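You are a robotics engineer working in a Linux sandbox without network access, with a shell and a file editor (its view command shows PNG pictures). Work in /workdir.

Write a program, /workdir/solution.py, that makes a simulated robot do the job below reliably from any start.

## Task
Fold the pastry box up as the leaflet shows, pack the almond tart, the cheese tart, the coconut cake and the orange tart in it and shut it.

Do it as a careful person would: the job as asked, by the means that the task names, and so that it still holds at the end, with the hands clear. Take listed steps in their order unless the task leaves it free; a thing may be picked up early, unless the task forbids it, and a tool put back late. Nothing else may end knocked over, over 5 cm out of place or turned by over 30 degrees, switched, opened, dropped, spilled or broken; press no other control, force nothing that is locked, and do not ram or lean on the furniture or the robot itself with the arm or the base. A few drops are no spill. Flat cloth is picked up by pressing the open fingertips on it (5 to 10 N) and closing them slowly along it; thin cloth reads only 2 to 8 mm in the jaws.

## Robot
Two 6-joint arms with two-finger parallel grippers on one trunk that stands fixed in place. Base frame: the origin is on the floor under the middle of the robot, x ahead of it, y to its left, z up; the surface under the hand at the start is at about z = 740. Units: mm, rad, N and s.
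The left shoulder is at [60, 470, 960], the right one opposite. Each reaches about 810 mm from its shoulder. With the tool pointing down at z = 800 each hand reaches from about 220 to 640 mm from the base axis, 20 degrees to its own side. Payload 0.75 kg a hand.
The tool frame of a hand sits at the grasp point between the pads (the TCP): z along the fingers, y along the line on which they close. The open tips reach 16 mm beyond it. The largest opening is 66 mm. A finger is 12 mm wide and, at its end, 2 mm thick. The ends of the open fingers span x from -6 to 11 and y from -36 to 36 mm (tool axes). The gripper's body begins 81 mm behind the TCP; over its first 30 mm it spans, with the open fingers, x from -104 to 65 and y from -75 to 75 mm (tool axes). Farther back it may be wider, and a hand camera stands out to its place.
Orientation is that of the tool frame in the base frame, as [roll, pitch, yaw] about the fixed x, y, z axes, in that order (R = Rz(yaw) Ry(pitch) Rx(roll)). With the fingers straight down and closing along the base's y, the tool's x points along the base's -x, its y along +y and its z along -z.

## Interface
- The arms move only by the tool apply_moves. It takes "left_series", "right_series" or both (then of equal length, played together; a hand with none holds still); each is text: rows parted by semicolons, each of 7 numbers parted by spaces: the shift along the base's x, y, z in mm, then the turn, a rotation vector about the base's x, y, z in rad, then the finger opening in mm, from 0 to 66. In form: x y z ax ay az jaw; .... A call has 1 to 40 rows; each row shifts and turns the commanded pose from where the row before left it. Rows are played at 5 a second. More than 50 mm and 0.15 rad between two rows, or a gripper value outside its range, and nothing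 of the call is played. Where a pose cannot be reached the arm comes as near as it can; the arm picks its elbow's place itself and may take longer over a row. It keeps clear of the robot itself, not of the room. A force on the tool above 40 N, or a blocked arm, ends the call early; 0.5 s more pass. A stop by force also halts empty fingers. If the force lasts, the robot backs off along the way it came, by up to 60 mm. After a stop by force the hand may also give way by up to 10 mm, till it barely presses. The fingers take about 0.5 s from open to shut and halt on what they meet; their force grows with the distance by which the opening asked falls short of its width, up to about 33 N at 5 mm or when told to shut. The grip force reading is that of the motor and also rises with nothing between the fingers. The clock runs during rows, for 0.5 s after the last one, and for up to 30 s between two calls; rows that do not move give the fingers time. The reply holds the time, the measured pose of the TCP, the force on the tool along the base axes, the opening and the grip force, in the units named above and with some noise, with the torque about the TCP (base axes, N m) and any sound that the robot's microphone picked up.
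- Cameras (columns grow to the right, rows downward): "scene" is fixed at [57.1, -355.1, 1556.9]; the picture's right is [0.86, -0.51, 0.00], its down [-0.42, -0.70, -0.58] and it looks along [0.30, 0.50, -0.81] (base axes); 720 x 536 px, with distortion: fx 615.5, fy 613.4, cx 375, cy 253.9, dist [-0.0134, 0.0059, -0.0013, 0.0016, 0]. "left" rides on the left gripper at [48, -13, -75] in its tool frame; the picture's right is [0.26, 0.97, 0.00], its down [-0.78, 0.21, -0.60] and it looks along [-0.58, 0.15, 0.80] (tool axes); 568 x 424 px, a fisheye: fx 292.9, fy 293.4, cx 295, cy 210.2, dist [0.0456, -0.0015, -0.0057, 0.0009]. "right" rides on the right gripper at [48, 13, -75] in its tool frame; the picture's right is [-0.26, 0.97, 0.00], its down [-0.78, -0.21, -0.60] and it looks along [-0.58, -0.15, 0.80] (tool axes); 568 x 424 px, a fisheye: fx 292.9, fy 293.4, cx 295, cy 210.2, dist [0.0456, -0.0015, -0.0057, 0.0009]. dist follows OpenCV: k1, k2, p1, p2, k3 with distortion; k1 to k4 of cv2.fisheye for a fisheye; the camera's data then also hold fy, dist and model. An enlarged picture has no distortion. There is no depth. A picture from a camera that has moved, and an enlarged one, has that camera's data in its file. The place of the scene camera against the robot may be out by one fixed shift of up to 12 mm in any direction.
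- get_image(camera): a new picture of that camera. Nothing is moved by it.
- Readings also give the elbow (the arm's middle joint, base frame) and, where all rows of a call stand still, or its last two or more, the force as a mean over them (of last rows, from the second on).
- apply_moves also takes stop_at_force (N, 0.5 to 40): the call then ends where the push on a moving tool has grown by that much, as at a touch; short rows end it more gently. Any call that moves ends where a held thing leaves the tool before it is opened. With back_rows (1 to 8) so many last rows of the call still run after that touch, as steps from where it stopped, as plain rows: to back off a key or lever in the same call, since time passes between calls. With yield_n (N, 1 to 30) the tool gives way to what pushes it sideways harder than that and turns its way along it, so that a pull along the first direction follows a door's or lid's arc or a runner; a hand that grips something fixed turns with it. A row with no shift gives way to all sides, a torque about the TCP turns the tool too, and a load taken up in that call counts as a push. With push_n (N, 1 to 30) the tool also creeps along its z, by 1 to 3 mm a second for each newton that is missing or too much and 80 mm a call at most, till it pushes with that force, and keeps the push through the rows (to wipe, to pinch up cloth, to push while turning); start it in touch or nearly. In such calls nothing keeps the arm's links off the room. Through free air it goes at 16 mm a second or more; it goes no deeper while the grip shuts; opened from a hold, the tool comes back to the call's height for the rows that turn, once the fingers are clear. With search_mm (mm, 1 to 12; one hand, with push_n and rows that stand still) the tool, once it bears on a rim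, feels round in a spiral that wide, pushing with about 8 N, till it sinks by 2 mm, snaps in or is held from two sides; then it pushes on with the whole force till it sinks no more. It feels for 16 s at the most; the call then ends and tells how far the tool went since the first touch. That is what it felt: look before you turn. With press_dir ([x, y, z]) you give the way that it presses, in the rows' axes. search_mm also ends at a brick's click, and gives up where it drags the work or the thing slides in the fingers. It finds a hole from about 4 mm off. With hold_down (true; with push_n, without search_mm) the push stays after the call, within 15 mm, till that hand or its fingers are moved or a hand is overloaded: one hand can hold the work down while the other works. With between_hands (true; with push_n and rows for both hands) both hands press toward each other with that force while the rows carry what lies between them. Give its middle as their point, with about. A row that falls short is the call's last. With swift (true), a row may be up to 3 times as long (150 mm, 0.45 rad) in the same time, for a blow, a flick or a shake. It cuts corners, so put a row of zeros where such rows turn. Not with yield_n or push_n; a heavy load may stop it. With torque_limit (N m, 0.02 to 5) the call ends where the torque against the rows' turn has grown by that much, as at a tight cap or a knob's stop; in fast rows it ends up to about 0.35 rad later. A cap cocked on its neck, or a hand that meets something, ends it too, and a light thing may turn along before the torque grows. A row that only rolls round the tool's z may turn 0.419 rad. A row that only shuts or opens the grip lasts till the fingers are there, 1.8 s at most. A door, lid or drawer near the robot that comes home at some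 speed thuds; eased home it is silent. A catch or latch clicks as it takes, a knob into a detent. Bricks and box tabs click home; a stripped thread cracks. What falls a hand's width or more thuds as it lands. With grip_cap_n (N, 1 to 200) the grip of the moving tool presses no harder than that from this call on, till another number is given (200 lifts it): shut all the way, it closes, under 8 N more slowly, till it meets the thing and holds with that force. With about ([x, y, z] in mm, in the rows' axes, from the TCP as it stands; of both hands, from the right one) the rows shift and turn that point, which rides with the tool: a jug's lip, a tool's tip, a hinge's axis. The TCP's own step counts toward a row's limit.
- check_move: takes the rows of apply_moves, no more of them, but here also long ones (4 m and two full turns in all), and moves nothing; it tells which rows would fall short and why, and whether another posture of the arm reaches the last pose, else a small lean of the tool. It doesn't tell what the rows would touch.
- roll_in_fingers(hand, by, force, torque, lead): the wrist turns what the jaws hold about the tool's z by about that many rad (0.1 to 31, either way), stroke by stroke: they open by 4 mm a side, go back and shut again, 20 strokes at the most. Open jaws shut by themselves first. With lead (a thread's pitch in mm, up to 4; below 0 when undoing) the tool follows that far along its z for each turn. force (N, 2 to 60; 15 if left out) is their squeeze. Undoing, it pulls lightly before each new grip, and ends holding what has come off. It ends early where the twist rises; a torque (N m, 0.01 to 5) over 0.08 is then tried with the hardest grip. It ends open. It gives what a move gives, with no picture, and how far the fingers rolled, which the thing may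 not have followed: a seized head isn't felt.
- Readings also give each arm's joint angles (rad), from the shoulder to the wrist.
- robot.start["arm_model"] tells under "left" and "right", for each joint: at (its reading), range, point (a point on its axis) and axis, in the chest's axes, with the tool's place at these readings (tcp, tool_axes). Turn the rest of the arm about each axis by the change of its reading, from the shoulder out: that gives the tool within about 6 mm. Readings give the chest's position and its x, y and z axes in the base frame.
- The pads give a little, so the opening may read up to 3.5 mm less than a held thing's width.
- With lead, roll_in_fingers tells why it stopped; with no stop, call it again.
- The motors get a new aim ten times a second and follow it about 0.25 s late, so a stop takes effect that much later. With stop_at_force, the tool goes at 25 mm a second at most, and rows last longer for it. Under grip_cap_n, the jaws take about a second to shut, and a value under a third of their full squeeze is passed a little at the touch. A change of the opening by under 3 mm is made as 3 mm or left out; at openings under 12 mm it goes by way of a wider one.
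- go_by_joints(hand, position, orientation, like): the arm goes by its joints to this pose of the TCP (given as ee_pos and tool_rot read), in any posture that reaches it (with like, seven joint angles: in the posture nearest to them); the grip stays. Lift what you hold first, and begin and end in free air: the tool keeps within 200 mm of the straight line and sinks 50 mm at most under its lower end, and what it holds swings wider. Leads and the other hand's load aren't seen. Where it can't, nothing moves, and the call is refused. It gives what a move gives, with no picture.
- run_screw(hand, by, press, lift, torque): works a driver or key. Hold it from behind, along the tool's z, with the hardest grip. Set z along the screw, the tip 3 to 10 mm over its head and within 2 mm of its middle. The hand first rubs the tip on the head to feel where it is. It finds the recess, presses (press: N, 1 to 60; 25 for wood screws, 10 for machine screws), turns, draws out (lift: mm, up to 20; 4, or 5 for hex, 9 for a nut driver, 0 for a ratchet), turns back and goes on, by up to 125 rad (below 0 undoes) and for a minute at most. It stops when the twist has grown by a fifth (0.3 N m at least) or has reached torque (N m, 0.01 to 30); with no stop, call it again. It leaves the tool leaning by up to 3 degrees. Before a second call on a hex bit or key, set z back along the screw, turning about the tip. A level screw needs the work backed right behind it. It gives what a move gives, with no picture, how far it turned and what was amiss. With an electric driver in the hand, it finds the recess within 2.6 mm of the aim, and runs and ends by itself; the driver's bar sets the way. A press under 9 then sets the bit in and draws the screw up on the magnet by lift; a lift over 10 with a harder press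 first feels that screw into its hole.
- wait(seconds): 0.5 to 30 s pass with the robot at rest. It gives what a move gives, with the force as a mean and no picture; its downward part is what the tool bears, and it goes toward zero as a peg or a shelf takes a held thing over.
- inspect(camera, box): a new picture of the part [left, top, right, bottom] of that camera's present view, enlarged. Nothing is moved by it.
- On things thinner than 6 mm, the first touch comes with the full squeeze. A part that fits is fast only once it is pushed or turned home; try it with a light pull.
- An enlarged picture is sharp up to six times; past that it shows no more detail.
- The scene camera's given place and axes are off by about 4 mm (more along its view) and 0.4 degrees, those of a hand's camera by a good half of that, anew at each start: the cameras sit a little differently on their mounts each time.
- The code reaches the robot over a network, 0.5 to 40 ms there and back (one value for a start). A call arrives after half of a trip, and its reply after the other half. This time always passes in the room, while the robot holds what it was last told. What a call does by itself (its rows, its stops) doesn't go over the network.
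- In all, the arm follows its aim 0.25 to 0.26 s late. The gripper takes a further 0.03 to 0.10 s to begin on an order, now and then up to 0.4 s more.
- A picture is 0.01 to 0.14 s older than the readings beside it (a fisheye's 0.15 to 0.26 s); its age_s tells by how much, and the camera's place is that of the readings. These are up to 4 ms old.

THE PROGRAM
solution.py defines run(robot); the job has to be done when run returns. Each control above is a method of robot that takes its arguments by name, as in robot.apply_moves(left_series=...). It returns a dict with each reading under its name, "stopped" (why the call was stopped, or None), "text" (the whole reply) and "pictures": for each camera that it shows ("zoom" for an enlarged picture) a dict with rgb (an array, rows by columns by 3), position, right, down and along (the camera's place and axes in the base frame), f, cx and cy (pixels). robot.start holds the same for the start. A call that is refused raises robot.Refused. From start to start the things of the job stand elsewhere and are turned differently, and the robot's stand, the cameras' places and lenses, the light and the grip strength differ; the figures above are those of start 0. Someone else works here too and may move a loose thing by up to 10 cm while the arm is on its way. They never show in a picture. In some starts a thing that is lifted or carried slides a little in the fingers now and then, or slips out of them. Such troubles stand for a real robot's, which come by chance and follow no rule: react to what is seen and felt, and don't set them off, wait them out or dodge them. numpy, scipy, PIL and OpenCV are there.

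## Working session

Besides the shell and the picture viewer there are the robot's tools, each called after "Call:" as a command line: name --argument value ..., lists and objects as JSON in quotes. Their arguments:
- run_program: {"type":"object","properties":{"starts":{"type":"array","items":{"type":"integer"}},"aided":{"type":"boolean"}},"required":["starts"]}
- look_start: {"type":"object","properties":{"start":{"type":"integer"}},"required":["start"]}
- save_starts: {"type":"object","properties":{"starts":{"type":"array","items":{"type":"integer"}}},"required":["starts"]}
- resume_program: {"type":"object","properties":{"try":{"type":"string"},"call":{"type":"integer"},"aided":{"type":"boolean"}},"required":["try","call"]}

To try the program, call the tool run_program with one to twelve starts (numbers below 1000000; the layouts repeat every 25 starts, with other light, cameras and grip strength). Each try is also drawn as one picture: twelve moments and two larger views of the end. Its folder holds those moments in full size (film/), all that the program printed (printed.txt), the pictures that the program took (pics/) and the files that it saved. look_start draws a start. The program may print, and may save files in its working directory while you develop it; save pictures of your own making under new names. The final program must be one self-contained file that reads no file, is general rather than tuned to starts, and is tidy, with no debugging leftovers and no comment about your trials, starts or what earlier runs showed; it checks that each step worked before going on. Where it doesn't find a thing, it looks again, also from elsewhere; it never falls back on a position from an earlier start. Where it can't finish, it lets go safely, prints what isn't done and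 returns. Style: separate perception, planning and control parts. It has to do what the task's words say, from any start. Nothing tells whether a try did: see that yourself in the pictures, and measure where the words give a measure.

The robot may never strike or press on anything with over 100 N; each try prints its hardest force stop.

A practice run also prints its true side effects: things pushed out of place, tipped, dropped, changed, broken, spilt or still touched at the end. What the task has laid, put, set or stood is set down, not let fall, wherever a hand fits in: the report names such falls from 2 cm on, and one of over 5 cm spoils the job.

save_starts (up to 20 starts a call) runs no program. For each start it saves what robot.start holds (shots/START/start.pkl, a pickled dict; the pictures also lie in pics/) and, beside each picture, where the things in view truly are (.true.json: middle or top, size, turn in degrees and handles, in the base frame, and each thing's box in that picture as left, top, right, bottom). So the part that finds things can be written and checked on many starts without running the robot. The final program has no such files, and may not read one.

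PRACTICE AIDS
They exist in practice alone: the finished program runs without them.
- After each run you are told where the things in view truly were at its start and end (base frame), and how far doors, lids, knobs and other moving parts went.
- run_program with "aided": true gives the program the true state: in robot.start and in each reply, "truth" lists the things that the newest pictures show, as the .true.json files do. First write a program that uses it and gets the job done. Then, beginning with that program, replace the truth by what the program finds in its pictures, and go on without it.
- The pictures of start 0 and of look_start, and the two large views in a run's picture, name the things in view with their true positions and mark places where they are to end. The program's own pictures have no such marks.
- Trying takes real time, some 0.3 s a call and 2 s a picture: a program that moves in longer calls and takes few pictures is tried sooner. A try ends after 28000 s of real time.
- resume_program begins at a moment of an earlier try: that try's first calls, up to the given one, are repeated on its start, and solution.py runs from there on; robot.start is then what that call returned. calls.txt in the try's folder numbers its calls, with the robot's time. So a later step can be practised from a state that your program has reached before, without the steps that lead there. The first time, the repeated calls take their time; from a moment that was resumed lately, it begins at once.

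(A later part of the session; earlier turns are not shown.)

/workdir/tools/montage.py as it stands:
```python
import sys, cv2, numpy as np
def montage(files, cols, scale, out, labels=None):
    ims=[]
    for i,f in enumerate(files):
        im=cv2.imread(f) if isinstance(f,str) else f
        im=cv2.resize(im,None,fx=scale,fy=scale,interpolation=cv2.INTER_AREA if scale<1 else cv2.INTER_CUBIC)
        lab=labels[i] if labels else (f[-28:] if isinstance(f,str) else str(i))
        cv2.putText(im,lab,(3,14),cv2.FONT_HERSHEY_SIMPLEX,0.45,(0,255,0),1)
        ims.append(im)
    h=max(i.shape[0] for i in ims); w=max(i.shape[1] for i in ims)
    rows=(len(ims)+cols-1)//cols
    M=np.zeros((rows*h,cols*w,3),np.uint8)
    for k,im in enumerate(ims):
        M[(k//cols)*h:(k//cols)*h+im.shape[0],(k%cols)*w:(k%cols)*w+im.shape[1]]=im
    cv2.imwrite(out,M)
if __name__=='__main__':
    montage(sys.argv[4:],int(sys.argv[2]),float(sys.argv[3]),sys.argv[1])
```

```bash
cd /workdir; cat src/d1_plan.py src/d2_plan_folds.py src/e_control.py
```

```text
# ---------------------------------------------------------------------------
# Planning: where the hands go to look, and ways that keep them clear of things
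# ---------------------------------------------------------------------------

PARKED = {"left": rad([-10, -22, 105, 0, 85, 0]), "right": rad([15, -10, 90, 0, 90, 0])}
EYE = {"left": vec(45.5, -13, -91), "right": vec(45.5, 13, -91)}

# Swing and tilt of the fingers, their spin (degrees), and the camera's distance.
CALIBRATION_GAZES = {
    "left": [(-75, 50, 30, 450), (-60, 45, 90, 400), (-60, 40, 60, 360), (-105, 30, -15, 390),
             (-30, 15, -45, 360), (30, 25, -90, 350), (90, 35, -90, 350), (150, 5, 60, 320)],
    "right": [(-15, 40, 90, 400), (-30, 30, 60, 450), (45, 45, -30, 450), (45, 50, -45, 420),
              (30, 50, -60, 450), (30, 40, -60, 440)],
}


def bearing_from(hand, point):
    """The heading of the arm's plane when it reaches for a point."""
    return deg(np.arctan2(*(point - SHOULDER[hand])[1::-1]))


def gaze(hand, target, swing, tilt, spin, distance):
    """The hand pose from which its camera sees a target between the fingertips."""
    heading = bearing_from(hand, target)
    return (pointing(target, leaning(heading + swing, tilt), level(heading + 90 + spin))
            @ pose(unit(EYE[hand]) * distance - EYE[hand]))


def drawn_back(tip, distance):
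    return tip @ pose((0, 0, -distance))


def block(low, high, step=14):
    """Points on the faces of a block."""
    sides = [np.linspace(a, b, 2 + int((b - a) / step)) for a, b in zip(low, high)]
    grid = np.stack(np.meshgrid(*sides, indexing="ij"), -1)
    shell = np.ones(grid.shape[:3], bool)
    shell[1:-1, 1:-1, 1:-1] = False
    return grid[shell]


HAND_BODY = {hand: np.vstack([block((-23, -75, -113), (18, 75, -88)), block((-107, -21, -146), (-47, 21, -97)),
                              block(EYE[hand] - 12.5, EYE[hand] + 12.5), block((-37, -35, -236), (33, 35, -113), 20)])
             for hand in HANDS}
FINGER = np.array([(1.7 + across * (4.8 + 0.2 * depth + 0.0022 * depth ** 2), out * (2.1 + 0.36 * depth), -depth)
                   for depth in range(0, 88, 8) for across in (-1, 0, 1) for out in (0, 1)])


def arm_points(hand, joints, jaw):
    """Points on the two fingers, the rest of the hand and the forearm, in this order."""
    elbow, wrist, tip = arm_frames(hand, joints)
    finger = FINGER + (0, jaw / 2, 0)
    side = unit(np.cross(wrist - elbow, EZ))
    under = unit(np.cross(side, wrist - elbow))
    forearm = [np.linspace(wrist, elbow, 16) + 28 * way for way in (side, -side, under, -under)]
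    return np.vstack([carry(tip, np.vstack([finger, finger * (1, -1, 1), HAND_BODY[hand]])), *forearm])


def stand_gaps(points):
    return np.maximum(points[:, 0] - STAND_X, points[:, 2] - STAND_TOP)


def gaps(points, box):
    """About how far points lie from each panel, the table and the robot's stand."""
    out = []
    for panel, frame in zip(PANELS.values(), box.stacked_frames()):
        local = carry(inverse(frame), points)
        out.append(np.hypot(np.maximum(panel.outside(local), 0), local[:, 2] - CARD / 2) - CARD / 2)
    return np.array(out + [points[:, 2] - TABLE, stand_gaps(points)])


def route(hand, start, goal, jaw, box):
    """Joint angles to pass through so that the arm keeps clear of the box, the table and the stand."""
    def room(joints):
        return gaps(arm_points(hand, joints, jaw), box).min()

    def free(a, b):
        count = 3 + int(np.abs((b - a) * JOINT_LEVERS).sum() / 22)
        least = min(14, room(a) - 2, room(b) - 2)
        return all(room(joints) > least for joints in np.linspace(a, b, count)[1:-1])

    def detours(joints):
        tip = forward(hand, joints)
        for back, up in ((0, 0), (40, 50), (60, 120), (0, 200), (40, 260)):
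            try:
                there = backward(hand, shifted(drawn_back(tip, back), EZ * up), joints)
            except Unreachable:
                continue
            if not up or within_range(there, 0.12) and free(joints, there):
                yield there

    if free(start, goal):
        return [goal]
    ways = [[a, b] for a in detours(start) for b in detours(goal)]
    ways += [[a, PARKED[hand], b] for a, b in ways]
    ways.sort(key=lambda way: np.abs(np.diff([start, *way, goal], axis=0) * JOINT_LEVERS).sum())
    for way in ways:
        if all(free(a, b) for a, b in zip(way, way[1:])):
            return way + [goal]
    raise Unreachable(f"no free way for the {hand} arm")
# ---------------------------------------------------------------------------
# Planning: the hands' poses for each fold. A crease keeps only about two thirds
# of a bend, and that only if it is held a while, so each one is bent well past square.
# ---------------------------------------------------------------------------

# Where the box is stood so that the left hand can work on it and the right one hold it: x, y and heading.
BACK_WALL_PLACE, LEFT_SIDE_PLACE, RIGHT_SIDE_PLACE = (310, 288, -2), (378, 288, -20), (375, 205, 165)
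BOX_GAZES = [(-70, 40, 20, 370), (-20, 12, -20, 370), (-110, 28, -10, 390), (-50, 45, 60, 420)]
END = {"back": 1, "front": -1}
# Where along each side the hand works, and how far it leans so as to clear the lid.
ROLLING_SPOT = {"left": (-25, 14), "right": (8, 0)}
# A back ear's angle, and the heading, tilt and roll with which the hand then passes under the lid's wing.
EAR_PUSH = {"left": [(-15, -100, 40, 0), (55, -80, 40, 0), (120, -75, 40, 0), (146, -63, 40, 0)],
            "right": [(-35, 120, 42, 0), (0, 102, 42, -10), (40, 75, 35, -25), (75, 45, 28, -35),
                      (110, 30, 25, -35), (146, 25, 30, -28)]}


def by_finger(point, heading, tilt, jaw, flip=1, finger=-1):
    """The pose of a hand that leans along its closing line, with its rear (-1) or fore (1) fingertip at a point."""
    return pointing(point, leaning(heading, tilt), -flip * level(heading)) @ pose((0, finger * flip * jaw / 2, 0))


def swung(name, angle, point):
    """Where a point of a panel goes as its crease bends."""
    return carry(hinge(PANELS[name].pivot, PANELS[name].axis, angle), point)


def workable(hand, poses, jaw, box):
    """Whether the arm can go through these poses with all but its fingers clear."""
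    joints = None
    for tip in poses:
        try:
            joints = backward(hand, tip, joints)
        except Unreachable:
            return False
        points = arm_points(hand, joints, jaw)
        if not within_range(joints, 0.2) or gaps(points[2 * len(FINGER):], box).min() < 4 or stand_gaps(points).min() < 18:
            return False
    return True


def first_workable(hand, options, jaw, box):
    for poses in options:
        if workable(hand, poses, jaw, box):
            return poses
    raise Unreachable(f"the {hand} hand has no room")


def holding_down(box, force):
    """The pose in which the right hand's open fingers press the box on the table, by a flat part or a finished side."""
    spots = [("right inner", (0, -190)), ("right outer", (0, -125)), ("right inner", (30, -200)),
             ("right inner", (-25, -205)), ("floor", (0, -50)), ("back", (97, -60)), ("right front ear", (-97, -120))]
    points = [carry(box.frame, (*spot, CARD)) for name, spot in spots if box.panel_frames()[name][2, 2] > 0.995]
    options = [(point, bearing_from("right", point) + swing) for swing in (0, 20, 40) for point in points]
    if box.frame[1, 1] < 0:
        options = [(carry(box.frame, (-18, EAR_Y, RIM)), box.heading - 90)]
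    for (point, heading), tilt in itertools.product(options, range(25, 55, 5)):
        tip = pointing(point, leaning(heading, tilt), level(heading + 90))
        try:
            joints = backward("right", tip)
        except Unreachable:
            continue
        postures = joints, joints + joint_give("right", joints, -force * EZ)
        if joints[4] > rad(18) and all(
                within_range(q, 0.07) and stand_gaps(arm_points("right", q, JAW_MAX)).min() > 20 for q in postures):
            return tip @ pose((-4, 0, 0))
    raise Unreachable("the right hand cannot hold the box")


def prising(box, name, point):
    """Poses in which a fingertip comes down beside a flat panel's edge, meets it and takes it up."""
    heading = -90 * np.sign(point[1])
    edge, out = vec(*point, 0), -level(heading)
    way = [edge + 10 * out + 60 * EZ, edge + 8 * out + 12 * EZ, edge + 6 * out - 2 * EZ,
           *(swung(name, angle, edge) for angle in (0, 15, 30, 45)), edge + 20 * out + 55 * EZ]
    return first_workable("left", ([box.frame @ by_finger(p, heading, 12, JAW_MAX, flip) for p in way]
                                   for flip in (1, -1)), JAW_MAX, box)


def wall_grip(box, wall, wall_angle=0, ear_angle=54, slant=39):
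    """The pose of the hand that has a wall by its left ear, its fingers slanting toward the wall's crease."""
    end, ear = END[wall], f"left {wall} ear"
    grip = pointing((end * (WALL_X + 32), 116, CARD / 2), -level(90 - slant * end), end * EZ)
    return box.folded({wall: wall_angle, ear: ear_angle}).panel_frames()[ear] @ grip


def carrying(box, place):
    """Poses in which the hand comes to the raised back ear, has it, and has brought the flat blank to a place."""
    def poses(slant, roll):
        grip, there = (rolled(wall_grip(state, "back", slant=slant), roll) for state in (box, box.at(*place)))
        return [drawn_back(grip, 55), grip, blend(grip, there, 0.5), there]

    return first_workable("left", itertools.starmap(poses, itertools.product((0, -25, 25), (0, 180))), JAW_MAX, box)


def wall_push(box, wall, angle):
    """The pose of the shut fingers that push a wall over to an angle."""
    point = swung(wall, angle, (END[wall] * (WALL_X + 49), 68 if wall == "back" else 22, -4))
    if wall == "back":
        return box.frame @ rolled(pointing(point, leaning(-150, np.interp(angle, (90, 145), (52, 32))), level(120)), -40)
    point[2] = max(point[2], 50 * (angle < 90))
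    return box.frame @ pointing(point, leaning(0, 6), EY)


def ear_push(box, side, angle):
    """The pose of the shut fingers that push a back ear round, low down so that its wall stays up."""
    s, marks = SIGN[side], np.array(EAR_PUSH[side], float).T
    heading, tilt, roll = (np.interp(angle, marks[0], values) for values in marks[1:])
    point = vec(WALL_X - 51 * np.sin(rad(angle)), s * (EAR_Y + 51 * np.cos(rad(angle))), 12)
    return box.frame @ rolled(pointing(point, leaning(heading, tilt), s * level(heading)), roll)


def ear_grip(box, side, angle):
    """The pose of the hand that has a front ear from above."""
    s, ear = SIGN[side], f"{side} front ear"
    return box.folded({ear: angle}).panel_frames()[ear] @ pointing((-WALL_X - 35, s * 122, CARD / 2), EX, -EZ)


def lid_push(box, angle):
    """The pose of the shut fingers that tip the upright lid forward."""
    point = carry(box.folded({"back": 91, "lid": angle}).panel_frames()["lid"], (245, 60, -3))
    return pointing(point, leaning(box.heading - 100, 60), level(box.heading))


def side_frame(box, side):
    """The box's frame, turned so that this side lies toward its y."""
    return rolled(box.frame, 90 - 90 * SIGN[side])


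def side_angles(side, outer, curl):
    """The creases of a side whose inner wall is curled over from the outer one by an angle."""
    top = np.interp(curl, (0, 54, 122, 180), (0, 35, 95, 85))
    return {f"{side} outer": outer, f"{side} top": top, f"{side} inner": curl - top}


def side_panels(outer, curl):
    """The frames of a side's outer and inner wall in its side frame."""
    frames = Box(0, 0, 0, side_angles("left", outer, curl)).panel_frames()
    return [shifted(frames[f"left {part}"], -TABLE * EZ) for part in ("outer", "inner")]


def side_grip(box, side, outer, curl, depth=25):
    """The pose of the hand that has a side's inner wall by its free edge."""
    x, slant = (-37, 8) if side == "left" else (10, 0)
    grip = pointing((x, SIDE_EDGE - depth, CARD / 2), level(slant - 90), -EZ)
    return side_frame(box, side) @ side_panels(outer, curl)[1] @ grip


def rolling(box, side, outer, curl, back_off=0):
    """The pose and opening that have a side's outer wall at one angle and its inner wall curled over by another.

    The fore fingertip drives the inner wall; the rear one comes to keep the outer wall from springing open.
    """
    outer_wall, inner_wall = side_panels(outer, curl)
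    x, lean = ROLLING_SPOT[side]
    fore = carry(inner_wall, (x, np.interp(curl, (120, 155), (205, 214)), -back_off))
    rear = carry(outer_wall, (x, OUTER_Y + 41, 0))
    rear[2] = min(rear[2], fore[2])
    tilt, jaw = deg(np.arctan2(fore[2] - rear[2], rear[1] - fore[1])), min(np.linalg.norm(rear - fore), JAW_MAX)
    if tilt > 50:
        tilt, jaw = 50, JAW_MAX
    return side_frame(box, side) @ by_finger(fore, -90, tilt, jaw, finger=1) @ hinge(np.zeros(3), EY, -lean), jaw


def over_wall(box, side, height):
    """The pose of the hand astride a finished side."""
    x, lean = ROLLING_SPOT[side]
    return side_frame(box, side) @ pointing((x, EAR_Y, height), leaning(0, lean), EY)
# ---------------------------------------------------------------------------
# Control: the two arms
# ---------------------------------------------------------------------------

SIDEWAYS_JOINTS = vec(1, 0, 0, 1, 0, 1)


class Stopped(Failed):
    """The robot ended a move early."""


class Arm:
    """One arm: its calibration, its last command and its last readings. Joint angles are the true ones."""

    def __init__(self, hand):
        self.hand = hand
        self.offsets = np.zeros(6)      # true joint angles less the motors' readings
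        self.direction = np.zeros(6)    # the way each joint moved last
        self.trim = np.zeros(6)         # added to the command to cancel what a load bends
        self.goal = self.command = self.read = self.tcp = self.force = None
        self.jaw = self.opening = JAW_MAX
        self.grip, self.command_known = 200, False

    def take(self, reply):
        name = self.hand + "_"
        self.tcp = pose(reply[name + "ee_pos"], Rotation.from_euler("xyz", reply[name + "tool_rot"]).as_matrix())
        self.read = np.delete(reply[name + "joint angles"], 2)
        self.force, self.opening = np.array(reply[name + "contact_force"]), reply[name + "opening"]

    def calibrate(self, offsets):
        self.goal, self.offsets = self.goal + offsets - self.offsets, offsets

    @property
    def tip(self):
        """Where the hand truly is."""
        return forward(self.hand, self.read + self.offsets)

    @property
    def aim(self):
        """Where the hand was last sent."""
        return forward(self.hand, self.goal)

    def joints_for(self, tip, like=None):
        joints = backward(self.hand, tip, like)
        if not within_range(joints - self.offsets, 0.02):
            raise Unreachable(f"a joint of the {self.hand} arm ends before {np.round(deg(joints))}")
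        return joints

    def bearing(self, tip, force):
        """The joint angles that make the hand push with a force on something that it meets at a pose."""
        joints = self.joints_for(tip, self.goal)
        return joints + joint_give(self.hand, joints, np.asarray(force, float))

    def sample(self, steps, speed):
        """Joint angles and openings, five a second, for a list of steps.

        A step is a pose (reached in a straight line), joint angles (reached by the joints),
        an opening, or a pair of one of the first two and an opening.
        """
        q, jaw, out = self.goal, self.jaw, []
        reach, swing = speed / 5, min(0.125, speed / 700)
        for step in steps:
            if np.isscalar(step):
                out += [(q, float(step))] * (1 + int(abs(step - jaw) / 25))
                jaw = float(step)
                continue
            target, new_jaw = step if isinstance(step, tuple) else (step, jaw)
            if target.ndim == 1:
                marks = [forward(self.hand, joints) for joints in np.linspace(q, target, 7)]
                length = 6 * np.max([apart(a, b) / (reach, swing) for a, b in zip(marks, marks[1:])])
                path = np.linspace(q, target, 2 + int(max(length, np.abs(target - q).max() / 0.2)))[1:]
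            else:
                here, path = forward(self.hand, q), [q]
                for share in np.linspace(0, 1, 2 + int(max(apart(here, target) / (reach, swing))))[1:]:
                    last, new = path[-1], self.joints_for(blend(here, target, share), path[-1])
                    path += list(np.linspace(last, new, 2 + int(np.abs(new - last).max() / 0.2))[1:])
                path = path[1:]
            out += [(p, jaw + (new_jaw - jaw) * (k + 1) / len(path)) for k, p in enumerate(path)]
            q, jaw = path[-1], new_jaw
        return out

    def rows(self, samples):
        """The rows that lead through these samples, with the joints' lag made up for."""
        out = []
        for q, jaw in samples:
            self.direction = np.clip(self.direction + (q - self.goal) / rad(0.08), -1, 1)
            motors = q - self.offsets + self.trim - joint_lag(self.hand, q, self.direction)
            command = forward(self.hand, motors) @ inverse(TCP_TO_TIP)
            share = 1 / max(1, *apart(self.command, command) / (49.5, 0.148))
            shift = command[:3, 3] - self.command[:3, 3]
            spin = turn_of(command[:3, :3] @ self.command[:3, :3].T)
            out.append(" ".join(f"{v:.5f}" for v in (*shift * share, *spin * share, np.clip(jaw, 0, JAW_MAX))))
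            self.goal, self.command, self.jaw = q, blend(self.command, command, share), jaw
        return ";".join(out)


class Rig:
    """The robot's calls in terms of true hand poses."""

    def __init__(self, robot):
        self.robot = robot
        self.arms = {hand: Arm(hand) for hand in HANDS}
        self.clicks = 0
        self.take(robot.start)

    def take(self, reply):
        for arm in self.arms.values():
            arm.take(reply)
        self.time = reply["time"]
        self.clicks += reply["text"].count("click")
        return reply

    def wait(self, seconds):
        self.take(self.robot.wait(seconds=seconds))

    def picture(self, camera):
        self.wait(0.5)
        joints = self.arms[camera].read if camera in HANDS else None
        return View(self.robot.get_image(camera=camera)["pictures"][camera], camera, joints)

    def reset(self, hand, joints):
        """Go by the joints to a pose given outright, so that the command is known exactly."""
        arm = self.arms[hand]
        motors = joints - arm.offsets
        tcp = forward(hand, motors) @ inverse(TCP_TO_TIP)
        self.take(self.robot.go_by_joints(
            hand=hand, position=tcp[:3, 3].tolist(), like=np.insert(motors, 2, 0).tolist(),
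            orientation=Rotation.from_matrix(tcp[:3, :3]).as_euler("xyz").tolist()))
        arm.goal, arm.command, arm.trim, arm.command_known = joints, tcp, np.zeros(6), True

    def play(self, arm, samples, grip):
        """One call's worth of samples. Tells why it ended early, if it did."""
        reply = self.take(self.robot.apply_moves(grip_cap_n=grip, **{arm.hand + "_series": arm.rows(samples)}))
        arm.grip = grip
        if reply["stopped"]:
            for each in self.arms.values():
                each.command, each.command_known = each.tcp, False
        elif "out of reach" in reply["text"]:
            arm.command, arm.command_known = arm.tcp, False
            return "out of reach"
        return reply["stopped"]

    def move(self, hand, steps, speed=150, grip=200, carrying=False):
        """Play steps (see Arm.sample); speed is in mm a second, grip the most that the fingers squeeze.

        Card that springs off a finger ends a call as a lost load does; unless carrying, the move then goes on.
        """
        arm, other = self.arms[hand], self.arms[OTHER[hand]]
        samples, restarts = arm.sample(steps, speed), 0
        while samples:
            stopped = self.play(arm, samples[:40], grip)
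            if not stopped:
                samples = samples[40:]
                continue
            sprung = re.search(r"row (\d+).*held thing left", stopped)
            if carrying or not sprung or restarts > 3:
                arm.goal, arm.trim = arm.read + arm.offsets, np.zeros(6)
                raise Stopped(f"a move ended early: {stopped}")
            self.play(other, [(other.goal, other.jaw)], other.grip)
            samples, restarts = samples[int(sprung[1]) - 1:], restarts + 1

    def correct(self, hand, joints=1):
        """Trim the command by what these joints fall short."""
        arm = self.arms[hand]
        arm.trim = np.clip(arm.trim + 0.7 * joints * (arm.goal - arm.offsets - arm.read), -0.12, 0.12)

    def settle(self, hand, grip=200, within=1.0):
        """Trim the command until the free hand is where it was sent."""
        arm = self.arms[hand]
        for _ in range(3):
            if apart(arm.aim, arm.tip)[0] > within:
                self.correct(hand)
                self.move(hand, [arm.goal], grip=grip)
```

```bash
cd /workdir; cat src/f1_worker.py src/f2_job.py dev/harness.py dev/dry.py; cat solution.py
```

```text
# ---------------------------------------------------------------------------
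# Control: looking at the box, getting about it and holding it
# ---------------------------------------------------------------------------

class Worker:
    """The rig together with what it knows of itself and of the box."""

    def __init__(self, robot):
        self.rig = Rig(robot)
        self.left, self.right = self.rig.arms.values()
        self.box = self.calibration = None

    def travel(self, hand, target, jaw=JAW_MAX, then=()):
        """Go to a pose or to joint angles by a free way."""
        arm = self.rig.arms[hand]
        goal = target if target.ndim == 1 else arm.joints_for(target)
        way = route(hand, arm.goal, goal, max(jaw, arm.jaw), self.box)
        if not arm.command_known:
            self.rig.reset(hand, arm.goal)
        arm.trim = np.zeros(6)
        self.rig.move(hand, [*way[:-1], (goal, jaw), *then], 230)

    def view_from(self, hand, tip):
        self.travel(hand, tip)
        return self.calibration.place(self.rig.picture(hand))

    def find_blank(self):
        for camera in ("scene", *HANDS):
            view, guess = self.rig.picture(camera), Box(345, 200, 0)
            if fit_view(view, guess, 190, 55):
                frame = view.read @ inverse(view.frame) @ guess.frame
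                return Box(*frame[:2, 3], deg(np.arctan2(frame[1, 0], frame[0, 0])))
        return None

    def calibrate(self):
        """Find the flat blank, and learn from it where the hands truly are."""
        self.box = self.find_blank()
        for hand in HANDS:
            self.rig.reset(hand, PARKED[hand])
        self.box = self.box or self.find_blank()
        if self.box is None:
            raise Failed("the flat box is not to be seen")
        views = []
        for hand in HANDS[::-1]:
            for spec in CALIBRATION_GAZES[hand]:
                self.travel(hand, gaze(hand, carry(self.box.frame, (30, 0, 0)), *spec))
                view = self.rig.picture(hand)
                views += [view] * bool(fit_view(view, self.box, 70, 12.5))
                view.maps.clear()
            if sum(view.camera == hand for view in views) < 4:
                raise Failed(f"the {hand} hand's camera does not find the flat box")
            if hand == "right":
                self.travel(hand, PARKED[hand])
        self.calibration, self.box, agreed = calibrate(views, self.box)
        if np.sort(agreed)[2] < 0.55:
            raise Failed("the pictures of the flat box disagree")
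        for hand in HANDS:
            self.rig.arms[hand].calibrate(self.calibration.offsets[hand])

    def look(self, unsure=None, expected=None):
        """Find the box anew; unsure gives the range in which to seek the angles of creases just moved."""
        self.box = self.box.folded(expected or {})
        views = []
        for specs in (BOX_GAZES[:2], BOX_GAZES[2:]):
            tips = [gaze("left", carry(self.box.frame, (0, 0, 20)) + 30 * EY, *spec) for spec in specs]
            tips.sort(key=lambda tip: apart(tip, self.left.aim) @ (1, 300))
            views += [self.view_from("left", tip) for tip in tips]
            box, agreed = follow_box(views, self.box, unsure or {})
            if agreed > 0.5:
                self.box = box
                return box.angles
        raise Failed("the box is not to be seen")

    @contextmanager
    def held_down(self, force=18):
        """Keep the box still with the right hand on its flat right side."""
        tip = holding_down(self.box, force)
        self.travel("right", shifted(tip, 80 * EZ), then=[shifted(tip, 12 * EZ)])
        self.rig.move("right", [tip, self.right.bearing(tip, -force * EZ)], 60)
        yield
        self.rig.move("right", [self.right.joints_for(tip)], 80)
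        self.rig.move("right", [shifted(tip, 80 * EZ)])
        self.travel("right", PARKED["right"])
# ---------------------------------------------------------------------------
# The job
# ---------------------------------------------------------------------------

CREASE_TIME = 11


class Job(Worker):

    def expect(self, name, low, high=180):
        if not low <= self.box.angles[name] <= high:
            raise Failed(f"the {name} stands at {self.box.angles[name]:.0f} degrees")

    def pinch(self, hand="left"):
        self.rig.move(hand, [0, 0])
        if not 0.7 < self.rig.arms[hand].opening < 14:
            raise Failed("the fingers have missed the card")

    def prise(self, name, point):
        """Raise a flat panel by the friction of a fingertip on its edge; it stays a little raised."""
        above, near, down, *arc, away = prising(self.box, name, point)
        toward_holder = unit((self.right.tip - down)[:3, 3] * (1, 1, 0))
        force = 7.5 * unit(toward_holder - np.sign(point[1]) * self.box.frame[:3, 1])
        self.travel("left", above, then=[near])
        self.rig.move("left", [down], 40)
        self.rig.move("left", [self.left.bearing(arc[0], force - 3 * EZ)], 40)
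        self.rig.move("left", [self.left.bearing(tip, force) for tip in arc[1:]], 200)
        self.rig.move("left", [away])

    def raise_ear(self, wall):
        ear = f"left {wall} ear"
        if self.box.angles[ear] < 14:
            self.prise(ear, (92 * END[wall], EAR_EDGE))
            self.look({ear: (0, 70)}, {ear: 25})
        self.expect(ear, 14)

    def take_ear(self, grip):
        self.travel("left", drawn_back(grip, 55), 56)
        self.rig.move("left", [grip], 100)
        self.rig.move("left", [25, 15, 8, 3], 100)
        self.pinch()

    def bring_blank(self):
        """Slide the flat blank to where there is room to fold it."""
        with self.held_down():
            self.raise_ear("back")
            _, grip, _, there = carrying(self.box, BACK_WALL_PLACE)
            self.take_ear(grip)
        self.box = self.box.at(*BACK_WALL_PLACE)
        self.rig.move("left", [there], 90)
        self.rig.move("left", [15, 35, 56, drawn_back(there, 55)])
        self.look()

    def raise_wall(self, wall):
        """Take a wall by its left ear and fold it up."""
        ear = f"left {wall} ear"
        with self.held_down():
            self.raise_ear(wall)
            self.take_ear(wall_grip(self.box, wall))
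        way = [wall_grip(self.box, wall, *angles) for angles in ((20, 48), (45, 35), (70, 15), (90, 0), (115, -8), (134, -12))]
        self.rig.move("left", way)
        self.rig.wait(5)
        rest = wall_grip(self.box, wall, 78, 3)
        self.rig.move("left", [way[-2], way[-3], rest, 30, drawn_back(rest, 70)])
        self.look({wall: (0, 100), ear: (-21, 45)}, {wall: 70, ear: 3, "lid": self.box.angles["lid"] or 2, f"right {wall} ear": -1})
        self.expect(wall, 50)

    def bring_forward(self):
        """Slide the box away from the robot by its back ear, to make room before its front wall."""
        angles = self.box.angles["back"], self.box.angles["left back ear"]
        grip = wall_grip(self.box, "back", *angles)
        self.travel("left", drawn_back(grip, 55), 30)
        self.rig.move("left", [grip], 100)
        self.pinch()
        self.box = self.box.at(*LEFT_SIDE_PLACE)
        there = wall_grip(self.box, "back", *angles)
        self.rig.move("left", [there, 30, drawn_back(there, 55)], 80)
        self.look({"left back ear": (-30, 30)})

    def square_wall(self, wall):
        """Press a raised wall so far over that it springs back to square."""
        start = self.box.angles[wall] - 20
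        first = wall_push(self.box, wall, start)
        aside = self.box.frame[:3, :3] @ (vec(25, 200, 15) if wall == "back" else vec(0, 0, 35))
        with self.held_down():
            self.travel("left", shifted(first, aside), 0, then=[first])
            self.rig.move("left", [wall_push(self.box, wall, angle) for angle in np.linspace(start, 142, 7)[1:]], 90)
            for angle in range(150, 167, 3):
                self.rig.move("left", [wall_push(self.box, wall, angle)], 40)
                self.rig.wait(1)
                reached = min(np.arange(120, 165, 0.5), key=lambda a: abs(wall_push(self.box, wall, a) - self.left.tip)[2, 3])
                note(self, "reached", reached)
                if reached > 153.5 or np.linalg.norm(self.left.force) > 27:
                    break
            self.rig.wait(CREASE_TIME - 2)
            self.rig.move("left", [wall_push(self.box, wall, angle) for angle in (135, 120, 105)], 80)
            self.rig.move("left", [wall_push(self.box, wall, angle) for angle in (90, 72)], 25)
            self.rig.move("left", [first, shifted(first, aside)], 200)
        ears = {f"{side} {wall} ear": (-30, 30) for side in SIGN}
        self.look({wall: (60, 100), **ears, **({"lid": (-6, 30)} if wall == "back" else {})}, {wall: 87})
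        self.expect(wall, 83)

    def fold_back_ear(self, side):
        ear = f"{side} back ear"
        start = self.box.angles[ear] - 22
        way = [ear_push(self.box, side, angle) for angle in np.linspace(start, 146, 9)]
        self.travel("left", drawn_back(way[0], 70), 0, then=way[:1])
        for part in (way[1:4], way[4:6], way[6:8], way[8:]):
            self.rig.move("left", part, 100)
            self.rig.correct("left", SIDEWAYS_JOINTS)
        self.rig.wait(CREASE_TIME)
        clear = ear_push(self.box, side, 65)
        self.rig.move("left", [ear_push(self.box, side, 120), ear_push(self.box, side, 92), clear, drawn_back(clear, 80)])
        self.box = self.box.folded({ear: 90})

    def fold_front_ear(self, side):
        ear = f"{side} front ear"
        way = [ear_grip(self.box, side, angle) for angle in np.linspace(self.box.angles[ear], 152, 9)]
        self.travel("left", drawn_back(way[0], 55), 30)
        self.rig.move("left", [way[0]], 100)
        self.pinch()
        self.rig.move("left", way[1:])
        self.rig.wait(CREASE_TIME)
        rest = ear_grip(self.box, side, 91)
        self.rig.move("left", [ear_grip(self.box, side, 130), ear_grip(self.box, side, 110), rest, 22, drawn_back(rest, 60)])
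        self.box = self.box.folded({ear: 90})

    def fold_ears(self, side):
        with self.held_down():
            self.fold_back_ear(side)
            self.fold_front_ear(side)
        self.look({f"{side} {wall} ear": (0, 120) for wall in END})

    def balance_lid(self):
        """Set the lid a little forward, so that its weight no longer pulls the back wall over."""
        lean = 88 - self.box.angles["back"] - self.box.angles["lid"]
        if lean > 4.5:
            start = lid_push(self.box, -2 * lean - 12)
            aside = 100 * self.box.frame[:3, 1]
            self.travel("left", shifted(start, aside), 0, then=[start])
            way = [lid_push(self.box, angle) for angle in (0, 10, min(2 + 2.3 * lean, 24), 8, -8)]
            self.rig.move("left", [*way, shifted(way[-1], aside)], 100)

    def curl_side(self, side):
        """Take a side by its free edge and break its creases in.

        A push toward the box meanwhile makes the crease beside the outer wall take the bend; only so do the tabs reach down to their slots.
        """
        def grip(*angles):
            return side_grip(self.box, side, *angles)

        outward = side_frame(self.box, side)[:3, 1]
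        fork = grip(0, 54, 32)
        self.travel("left", shifted(fork, 30 * outward + 8 * EZ), then=[fork])
        self.rig.move("left", [(grip(0, 54, 27), 33), (grip(0, 54), 3)], 20)
        self.pinch()
        for curl in (62, 80, 100, 122):
            self.rig.move("left", [self.left.bearing(grip(0, curl), -5.5 * outward - 4 * EZ)])
        self.rig.wait(6)
        self.rig.move("left", [grip(outer, 124 - outer) for outer in (22, 44, 66)])
        self.rig.wait(6)
        rest = grip(36, 58)
        self.rig.move("left", [grip(50, 58), rest, 30, drawn_back(rest, 50)])
        self.box = self.box.folded(side_angles(side, 36, 58))

    def roll_side(self, side):
        """Roll a side up, over its ears and down, and pinch it until its tabs click into the floor."""
        first, jaw = rolling(self.box, side, 33, 52, 14)
        self.travel("left", shifted(first, 35 * side_frame(self.box, side)[:3, 1]), jaw, then=[first])
        for part in (((46, 62), (60, 68), (74, 76)), ((85, 84), (88, 95)), ((88, 110), (88, 125)), ((88, 140), (89, 155))):
            self.rig.move("left", [rolling(self.box, side, *angles) for angles in part], 60)
            self.rig.correct("left", SIDEWAYS_JOINTS)
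        low, jaw = rolling(self.box, side, 89, 157)
        self.rig.move("left", [(shifted(low, -3 * EZ), jaw)], 30)
        clicks, height = self.rig.clicks, self.left.tip[2, 3] - TABLE
        for lift in (2, 6, 10):
            self.rig.move("left", [(over_wall(self.box, side, height + lift), 0), 0, 0], 30)
            if self.left.opening < 12:
                break
        for drop, grip in ((1, 5), (4, 3), (7, 3)):
            self.rig.move("left", [over_wall(self.box, side, height - drop), 0], 20, grip)
            if self.rig.clicks > clicks:
                break
        self.rig.move("left", [20, 40, over_wall(self.box, side, RIM + 25)])
        if self.rig.clicks == clicks:
            raise Failed(f"the tabs of the {side} side have not clicked")
        self.box = self.box.folded(side_angles(side, 90, 180))
        ridge = over_wall(self.box, side, RIM) @ pose((0, -2, 0))
        self.rig.move("left", [(shifted(ridge, 10 * EZ), 0)])
        self.rig.settle("left")
        self.rig.move("left", [ridge, self.left.bearing(ridge, -12 * EZ)], 30)
        self.rig.move("left", [shifted(ridge, 50 * EZ)])

    def fold_side(self, side):
        with self.held_down():
            if side == "left":
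                self.balance_lid()
            self.prise(f"{side} inner", (0, SIGN[side] * SIDE_EDGE))
            self.look({f"{side} inner": (0, 45), "lid": (-9, 21)}, side_angles(side, 1, 20))
            self.curl_side(side)
            self.roll_side(side)
        self.look()

    def turn_round(self):
        """Turn the box by its finished side, so that the other one comes to the left hand."""
        self.travel("left", over_wall(self.box, "left", RIM + 30), 40)
        self.rig.move("left", [over_wall(self.box, "left", 30)], 100)
        self.pinch()
        places = np.linspace(self.box.place, RIGHT_SIDE_PLACE - vec(0, 0, 360), 13)
        self.rig.move("left", [over_wall(self.box.at(*place), "left", 31) for place in places], 100)
        self.box = self.box.at(*RIGHT_SIDE_PLACE)
        self.rig.move("left", [40, over_wall(self.box, "left", RIM + 30)])
        self.look()

    def steps(self):
        return [
            ("finding the flat box", self.calibrate),
            ("bringing the blank into reach", self.bring_blank),
            ("raising the back wall", lambda: self.raise_wall("back")),
            ("squaring the back wall", lambda: self.square_wall("back")),
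            ("making room for the front wall", self.bring_forward),
            ("raising the front wall", lambda: self.raise_wall("front")),
            ("squaring the front wall", lambda: self.square_wall("front")),
            ("folding the left ears", lambda: self.fold_ears("left")),
            ("folding the left side", lambda: self.fold_side("left")),
            ("turning the box round", self.turn_round),
            ("folding the right ears", lambda: self.fold_ears("right")),
            ("folding the right side", lambda: self.fold_side("right")),
        ]
"""dev harness: loads src/*.py into one namespace, wraps robot for logging, truth and checkpoints"""
import glob,pickle,os,sys,time,copy,traceback
for _f in sorted(glob.glob((os.environ.get('SRC') or '/workdir/src')+'/*.py')): exec(compile(open(_f).read(),_f,'exec'),globals())
np.set_printoptions(precision=1,suppress=True,linewidth=200)
SHORT={'front wall':'F','back wall':'B','lid':'lid','tuck flap':'tuck','left front ear':'LF','right front ear':'RF','left back ear':'LB','right back ear':'RB','left outer wall':'Lo','left wall top':'Lt','left inner wall':'Li','right outer wall':'Ro','right wall top':'Rt','right inner wall':'Ri','left lid wing':'Lw','right lid wing':'Rw'}
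LONG={'F':'front','B':'back','lid':'lid','tuck':'tuck','LF':'left front ear','RF':'right front ear','LB':'left back ear','RB':'right back ear','Lo':'left outer','Lt':'left top','Li':'left inner','Ro':'right outer','Rt':'right top','Ri':'right inner','Lw':'left wing','Rw':'right wing'}
Arm.command_known=True; Arm.grip=200; Rig.clicks=0
DEV={'verbose':0,'job':None,'shown':{}}
class Spy:
    def __init__(s,robot,n=0):
        s.r=robot; s.start=robot.start; s.Refused=robot.Refused; s.n=n; s.T={}; s.fresh=set(); s.note(robot.start)
    def note(s,r):
        if 'truth' in r:
            s.fresh=set()
            for t in r['truth']: k=t['name'].replace('pastry box ',''); k=SHORT.get(k,k); s.T[k]=t; s.fresh.add(k)
    def __getattr__(s,name):
        if name.startswith('__'): raise AttributeError(name)
        def f(**kw):
            r=getattr(s.r,name)(**kw); s.n+=1; s.note(r); s.last=r
            if name in('apply_moves','go_by_joints','wait'):
                extra=[l[:170] for l in r['text'].split('\n') if not l.startswith(('time','left_','right_','chest','stop','left joints','right joints')) or re.search('click|thud|sound|heard',l)]
                if r['stopped'] or extra: print('  call',s.n,'NOTE',str(r['stopped'])[:90],extra)
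            return r
        return f
    def changes(s):
        b=s.T.get('pastry box')
        if not b: return ''
        now={'box':(*[int(x) for x in b['centre']],int(b['yaw']+90),int(b['tilt'])),**{k:s.T[k]['now'] for k in LONG if k in s.T}}; old=DEV['shown']
        ch={k:v for k,v in now.items() if np.abs(np.subtract(v,old.get(k,0))).max()>1.2}; old.update(ch)
        return ' '.join('%s=%s'%(k,str(v).replace(' ','')) for k,v in ch.items())
def note(job,*a): print('   ',job.rig.robot.n,*a)
def state(rig,hand,tag=''):
    a=rig.arms[hand]; B=DEV['job'].box.frame; f=lambda v: ' '.join('%.0f'%x for x in v)
    print(' ',rig.robot.n,tag+hand[0],'[%s] e[%s] F%.0f j%.1f'%(f(carry(inverse(B),a.tip[:3,3])),f(B[:3,:3].T@(a.tip-a.aim)[:3,3]),np.linalg.norm(a.force),a.opening),rig.robot.changes())
def wrapm(cls,name,after):
    old=getattr(cls,name)
    def f(self,*a,**k):
        r=old(self,*a,**k); after(self,r,*a,**k); return r
    setattr(cls,name,f)
def _moved(rig,r,hand,*a,**k):
    if DEV['verbose'] and sys._getframe(2).f_code.co_name not in('travel','held_down'): state(rig,hand)
wrapm(Rig,'move',_moved)
wrapm(Rig,'wait',lambda rig,r,s: DEV['verbose'] and s>.6 and state(rig,'left','wait '))
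_follow=follow_box
def follow_box(views,box,unsure):
    t=time.time(); b,a=_follow(views,box,unsure); job=DEV['job']
    if job and '/runs/' in os.getcwd():
        s=job.rig.robot; T=s.T; tb=T.get('pastry box')
        print(' ',s.n,'LOOK %.2f'%a,vec(*b.place),vec(*tb['centre'][:2],tb['yaw']+90) if tb else '',' '.join('%s=%.0f%s'%(k,b.angles[n],'(%.0f)'%T[k]['now'] if k in T and abs(T[k]['now']-b.angles[n])>1.5 else '') for k,n in LONG.items() if abs(b.angles[n])>1.5 or k in T and abs(T[k]['now'])>2),'%.1fs'%(time.time()-t))
        vs=[copy.copy(v) for v in views]
        for v in vs: v.maps={}; v.rgb=v.rgb.astype(np.uint8); v.shade=v.shade.astype(np.float16)
        pickle.dump((vs,box,unsure,b,dict(T)),open('look_%03d.pkl'%s.n,'wb'))
    return b,a
def loadlook(f):
    vs,*r=pickle.load(open(f,'rb'))
    for v in vs: v.shade=v.shade.astype(np.float32); v.rgb=v.rgb.astype(np.float32)
    return (vs,*r)
def snap(job,X=(0,0,40),half=150):
    p=job.scene; c=np.array([p['right'],p['down'],p['along']])@(carry(job.box.frame,X)-p['position']); u,v=p['f']*c[0]/c[2]+p['cx'],p['f']*c[1]/c[2]+p['cy']; h=half*p['f']/c[2]
    job.rig.robot.inspect(camera='scene',box=[int(x) for x in (max(0,u-h*4/3),max(0,v-h),min(719,u+h*4/3),min(535,v+h))])
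def checkpoint(job,name):
    r=job.rig.robot; job.rig.robot=None; pickle.dump((job,r.n,r.T),open('ck_%s.pkl'%name,'wb')); job.rig.robot=r; print('== ck',name,'call',r.n,'t',job.rig.time)
def restore(robot,run,name):
    job,n,T=pickle.load(open(glob.glob('/workdir/runs/%s*/ck_%s.pkl'%(run,name))[0],'rb')); s=Spy(robot,n); s.T={**T,**s.T}
    job.rig.robot=s; DEV['job']=job; return job
def guarded(f):
    def run(robot):
        try: f(robot)
        except Exception: print(''.join(l for l in traceback.format_exc().splitlines(True) if '^^' not in l and 'harness.py' not in l and 'r=old' not in l)[-700:])
        print(' '*3000)
    return run
def drive(robot,run=None,first=0,last=99,verbose=1):
    """run steps first..last-1, from checkpoint `first` of a run"""
    if run: job=restore(robot,run,first)
    else: job=DEV['job']=Job(Spy(robot)); job.scene={k:v for k,v in robot.start['pictures']['scene'].items() if k!='rgb'}
    for i,(name,step) in list(enumerate(job.steps()))[first:last]:
        DEV['verbose']=verbose and i>=verbose; print('##',i,name); step(); checkpoint(job,i+1)
    DEV['verbose']=1
    return job
sys.path.insert(0,'/workdir/tools')
def overlay(view,box,k=1):
    v=cv2.resize(view.rgb[:,:,::-1].astype(np.uint8),None,fx=k,fy=k).copy()
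    for a in view.project(edges_in_sight(view,box).placed(box)[0]):
        if np.abs(a).max()<3000: cv2.circle(v,tuple(np.rint((a+.5)*k-.5).astype(int).tolist()),1,(255,0,0) if view.blind[view.cells(a)] else (0,0,255),-1)
    return v
"""kinematic dry run: dry.py [-v] [first step] layouts..."""
from clear import *
import harness as H
LAY=[(307,180,0),(311,190,37),(382,119,27),(356,138,15),(392,252,34),(391,218,27),(324,266,0),(371,314,-32),(317,289,18),(392,125,28),(317,126,20),(394,248,11),(370,218,23),(298,160,-5),(307,248,-31),(331,312,-3),(320,123,7),(325,208,-16),(337,141,-26),(340,333,-27),(355,163,15),(354,265,-25),(344,112,-22),(303,73,-10),(327,240,31)]
V={'on':False}
class DryRig(Rig):
    def __init__(s):
        s.arms={h:Arm(h) for h in HANDS}; s.time=0; s.clicks=0; s.robot=s; s.n=0
        for h,a in s.arms.items(): a.goal=a.read=PARKED[h]; a.force=np.zeros(3)
    def reset(s,*a): pass
    def wait(s,t): s.time+=t
    def move(s,hand,steps,speed=150,grip=200,**k):
        a=s.arms[hand]; sm=a.sample(steps,speed); s.time+=len(sm)/5+.5; s.n+=1; s.clicks+=1
        qs=np.array([q for q,j in sm]); who=sys._getframe(1).f_code.co_name
        st=min(stand_gaps(arm_points(hand,q,j)).min() for q,j in sm); warn=''
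        if st<12: warn+=' STAND %.0f'%st
        if not all(within_range(q,.075) for q in qs): warn+=' NEARLIMIT'
        if np.abs(qs[:,4]).min()<rad(10): warn+=' SINGULAR'
        o=s.arms[OTHER[hand]]; from scipy.spatial import cKDTree; T=cKDTree(arm_points(o.hand,o.goal,o.jaw)); d=min(T.query(arm_points(hand,q,j))[0].min() for q,j in sm)
        if d<45: warn+=' ARMS %.0f'%d
        if V['on']:
            c=min(clearance(hand,q,j,s.job.box) for q,j in sm)[1]
            print('  ',who,hand[0],len(sm),deg(qs[-1]).round().astype(int),c[:90],warn)
        elif warn: print('  ',who,hand[0],deg(qs[-1]).round().astype(int),warn)
        a.goal=a.read=sm[-1][0]; a.jaw=sm[-1][1]; a.opening=max(a.jaw,2)
class DryJob(Job):
    def __init__(s,lay):
        s.rig=DryRig(); s.rig.job=s; s.left,s.right=s.rig.arms.values(); s.box=Box(*lay)
    def view_from(s,hand,tip): s.travel(hand,tip); s.rig.time+=.5
H.follow_box=lambda views,box,unsure:(box,1)
H.note=lambda *a:None
if __name__=='__main__':
    a=sys.argv[1:]; first=int(a[0]); 
    for l in [int(x) for x in a[1:]] or range(25):
        job=DryJob(LAY[l]); print('layout',l)
        try:
            for i,(name,step) in list(enumerate(job.steps()))[1:(2 if first<0 else 99)]:
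                V['on']=0<first<=i
                if V['on']: print('##',i,name,'t=%.0f'%job.rig.time)
                step()
        except Failed as e: print('FAILED',name,e,[f.name for f in traceback.extract_tb(e.__traceback__)][2:])
    print('t',job.rig.time)
import sys; sys.path.insert(0,'/workdir/dev')
from harness import *
@guarded
def run(robot):
    job=restore(robot,'047','c'); rig=job.rig; DEV['verbose']=1
    R=lambda *a: rolling(job.box,'left',*a)
    t,j=R(90,180); t[2,3]=job.left.tip[2,3]
    rig.move('left',[(shifted(t,2*EZ),0),0,0],30)
    rig.move('left',[shifted(t,-1*EZ),0],30,grip=5)
    rig.move('left',[shifted(t,-4*EZ),0],10,grip=3)
    rig.move('left',[shifted(t,-7*EZ),0],10,grip=3)
    rig.move('left',[20,35,drawn_back(t,70)])
    job.box=job.box.folded(side_angles('left',90,180))
    ridge=job.box.frame@pointing((-20,87,64),leaning(0,14),EY)
    rig.move('left',[(shifted(ridge,10*EZ),0)]); rig.settle('left')
    rig.move('left',[ridge,job.left.bearing(ridge,-12*EZ)],30); rig.wait(3)
    rig.move('left',[shifted(ridge,50*EZ)]); snap(job,(0,90,40),80)
    tip=job.right.tip; rig.move('right',[job.right.joints_for(tip),shifted(tip,80*EZ)],80); job.travel('right',PARKED['right'])
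    job.look()
    checkpoint(job,'e')
```

```bash
cd /workdir; cat dev/clear.py tools/last.sh tools/sub.py tools/py; ls runs | tail -20
```

```text
"""offline clearance checks"""
from harness import *
OBST=NAMES+['table','stand']; NF=2*len(FINGER)
def clearance(hand,q,jaw,box,skip=(),limit=10):
    g=gaps(arm_points(hand,q,jaw),box); out=[]
    for n,row in zip(OBST,g):
        if n not in skip: out.append((row[:NF].min(),'f/'+n))
        i=NF+row[NF:].argmin(); b=HAND_BODY[hand]
        k='fore' if i-NF>=len(b) else 'd405' if b[i-NF,0]<-40 else 'cube' if b[i-NF,0]>25 and b[i-NF,2]>-110 else 'rail' if b[i-NF,2]>=-113 else 'body'
        out.append((row[i],k+'/'+n))
    out.sort(); return out[0][0],' '.join('%s %.0f'%(n,d) for d,n in out if d<limit)
def check(hand,items,skip=(),limit=10,q=None,quiet=False):
    worst=99
    for tag,tip,jaw,box in items:
        try: q=backward(hand,tip,q)
        except Unreachable:
            if not quiet: print(tag,'unreachable')
            worst=-99; continue
        d,s=clearance(hand,q,jaw,box,skip,limit); ok=within_range(q,0.1); worst=min(worst,d if ok else -50)
        if not quiet: print(tag,deg(q).round().astype(int),'' if ok else 'LIMIT',s)
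    return worst
def optimise(hand,stages,make,grid,skip=(),cap=15,bend=14,w=0.03):
    """stages: list of args; make(stage,params)->(tip,jaw,box) or None; DP over params"""
    import itertools
    P=list(itertools.product(*grid)); layers=[]
    for st in stages:
        L=[]
        for p in P:
            m=make(st,p)
            if m is None: continue
            try: q=backward(hand,m[0])
            except Unreachable: continue
            if not within_range(q,.15) or q[4]<rad(bend): continue
            d,s=clearance(hand,q,m[1],m[2],skip,cap)
            if d>-1: L.append((p,q,min(d,cap),s))
        if not L: print('none at',st); return
        layers.append(L)
    cost=np.array([(cap-l[2])**2/10 for l in layers[0]]); back=[]
    for A,B in zip(layers,layers[1:]):
        qa,qb=deg([l[1] for l in A]),deg([l[1] for l in B]); c=cost[:,None]+w*((qa[:,None]-qb)**2).sum(2)/20
        back.append(c.argmin(0)); cost=c.min(0)+np.array([(cap-l[2])**2/10 for l in B])
    i=cost.argmin(); idx=[i]
    for b in back[::-1]: i=b[i]; idx.append(i)
    for st,L,i in zip(stages,layers,idx[::-1]): print(st,L[i][0],deg(L[i][1]).round().astype(int),L[i][3])
#!/bin/bash
# usage: last.sh [glob] [cols] [scale]  -> prints log of the newest run, montage to /tmp/m1.png
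R=${RUN:-$(ls -d /workdir/runs/* | tail -1)}; echo $R; cut -c1-230 $R/printed.txt | grep -v '^ *$'
F=$(ls $R/pics/*${1:-zoom}*.png 2>/dev/null | grep -v /000_); [ -n "$F" ] && python3 /workdir/tools/montage.py /tmp/m1.png ${2:-3} ${3:-0.6} $F; true
"""helpers for editing src: rep(file, old, new), fn(file, name, new_source)"""
import re,glob
def path(f): return glob.glob('/workdir/src/%s*.py'%f)[0] if '/' not in f else '/workdir/'+f
def rep(f,a,b):
    p=path(f); s=open(p).read(); assert s.count(a)==1,(f,a,s.count(a)); open(p,'w').write(s.replace(a,b))
def fn(f,src,name=None,before=None):
    """replace (or add) the def/class that src defines; empty src with name deletes"""
    p=path(f); L=open(p).read().split('\n'); src=src.strip('\n')
    name=name or re.search(r'(?:def|class) (\w+)',src).group(1)
    find=lambda n:[i for i,l in enumerate(L) if re.match(r'\s*(def|class) %s\b'%n,l) and (not src or len(l)-len(l.lstrip())==len(src)-len(src.lstrip()))]
    gap=['']*(1 if src.startswith(' ') else 2); hit=find(name)
    if not hit:
        if before:
            i=find(before)[0]; i-=L[i-1].strip().startswith('@'); L[i:i]=src.split('\n')+gap
        else:
            while L and not L[-1]: L.pop()
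            L+=gap+src.split('\n')+['']
    else:
        i=hit[0]; ind=len(L[i])-len(L[i].lstrip()); j=i+1
        while j<len(L) and (not L[j].strip() or len(L[j])-len(L[j].lstrip())>ind): j+=1
        if src:
            while not L[j-1].strip(): j-=1
        i-=L[i-1].strip().startswith('@'); L[i:j]=src.split('\n') if src else []
    open(p,'w').write('\n'.join(L))
#!/bin/bash
PYTHONPATH=$PYTHONPATH:/workdir/dev:/workdir/tools exec python3 "$@"
031_start7
032_start0
033_start7
034_start2
035_start2
036_start20
036_start9
037_start3
038_start3
039_start3
040_start3
041_start3
042_start3
043_start3
044_start3
045_start3
046_start3
047_start3
048_start3
049_start3
```

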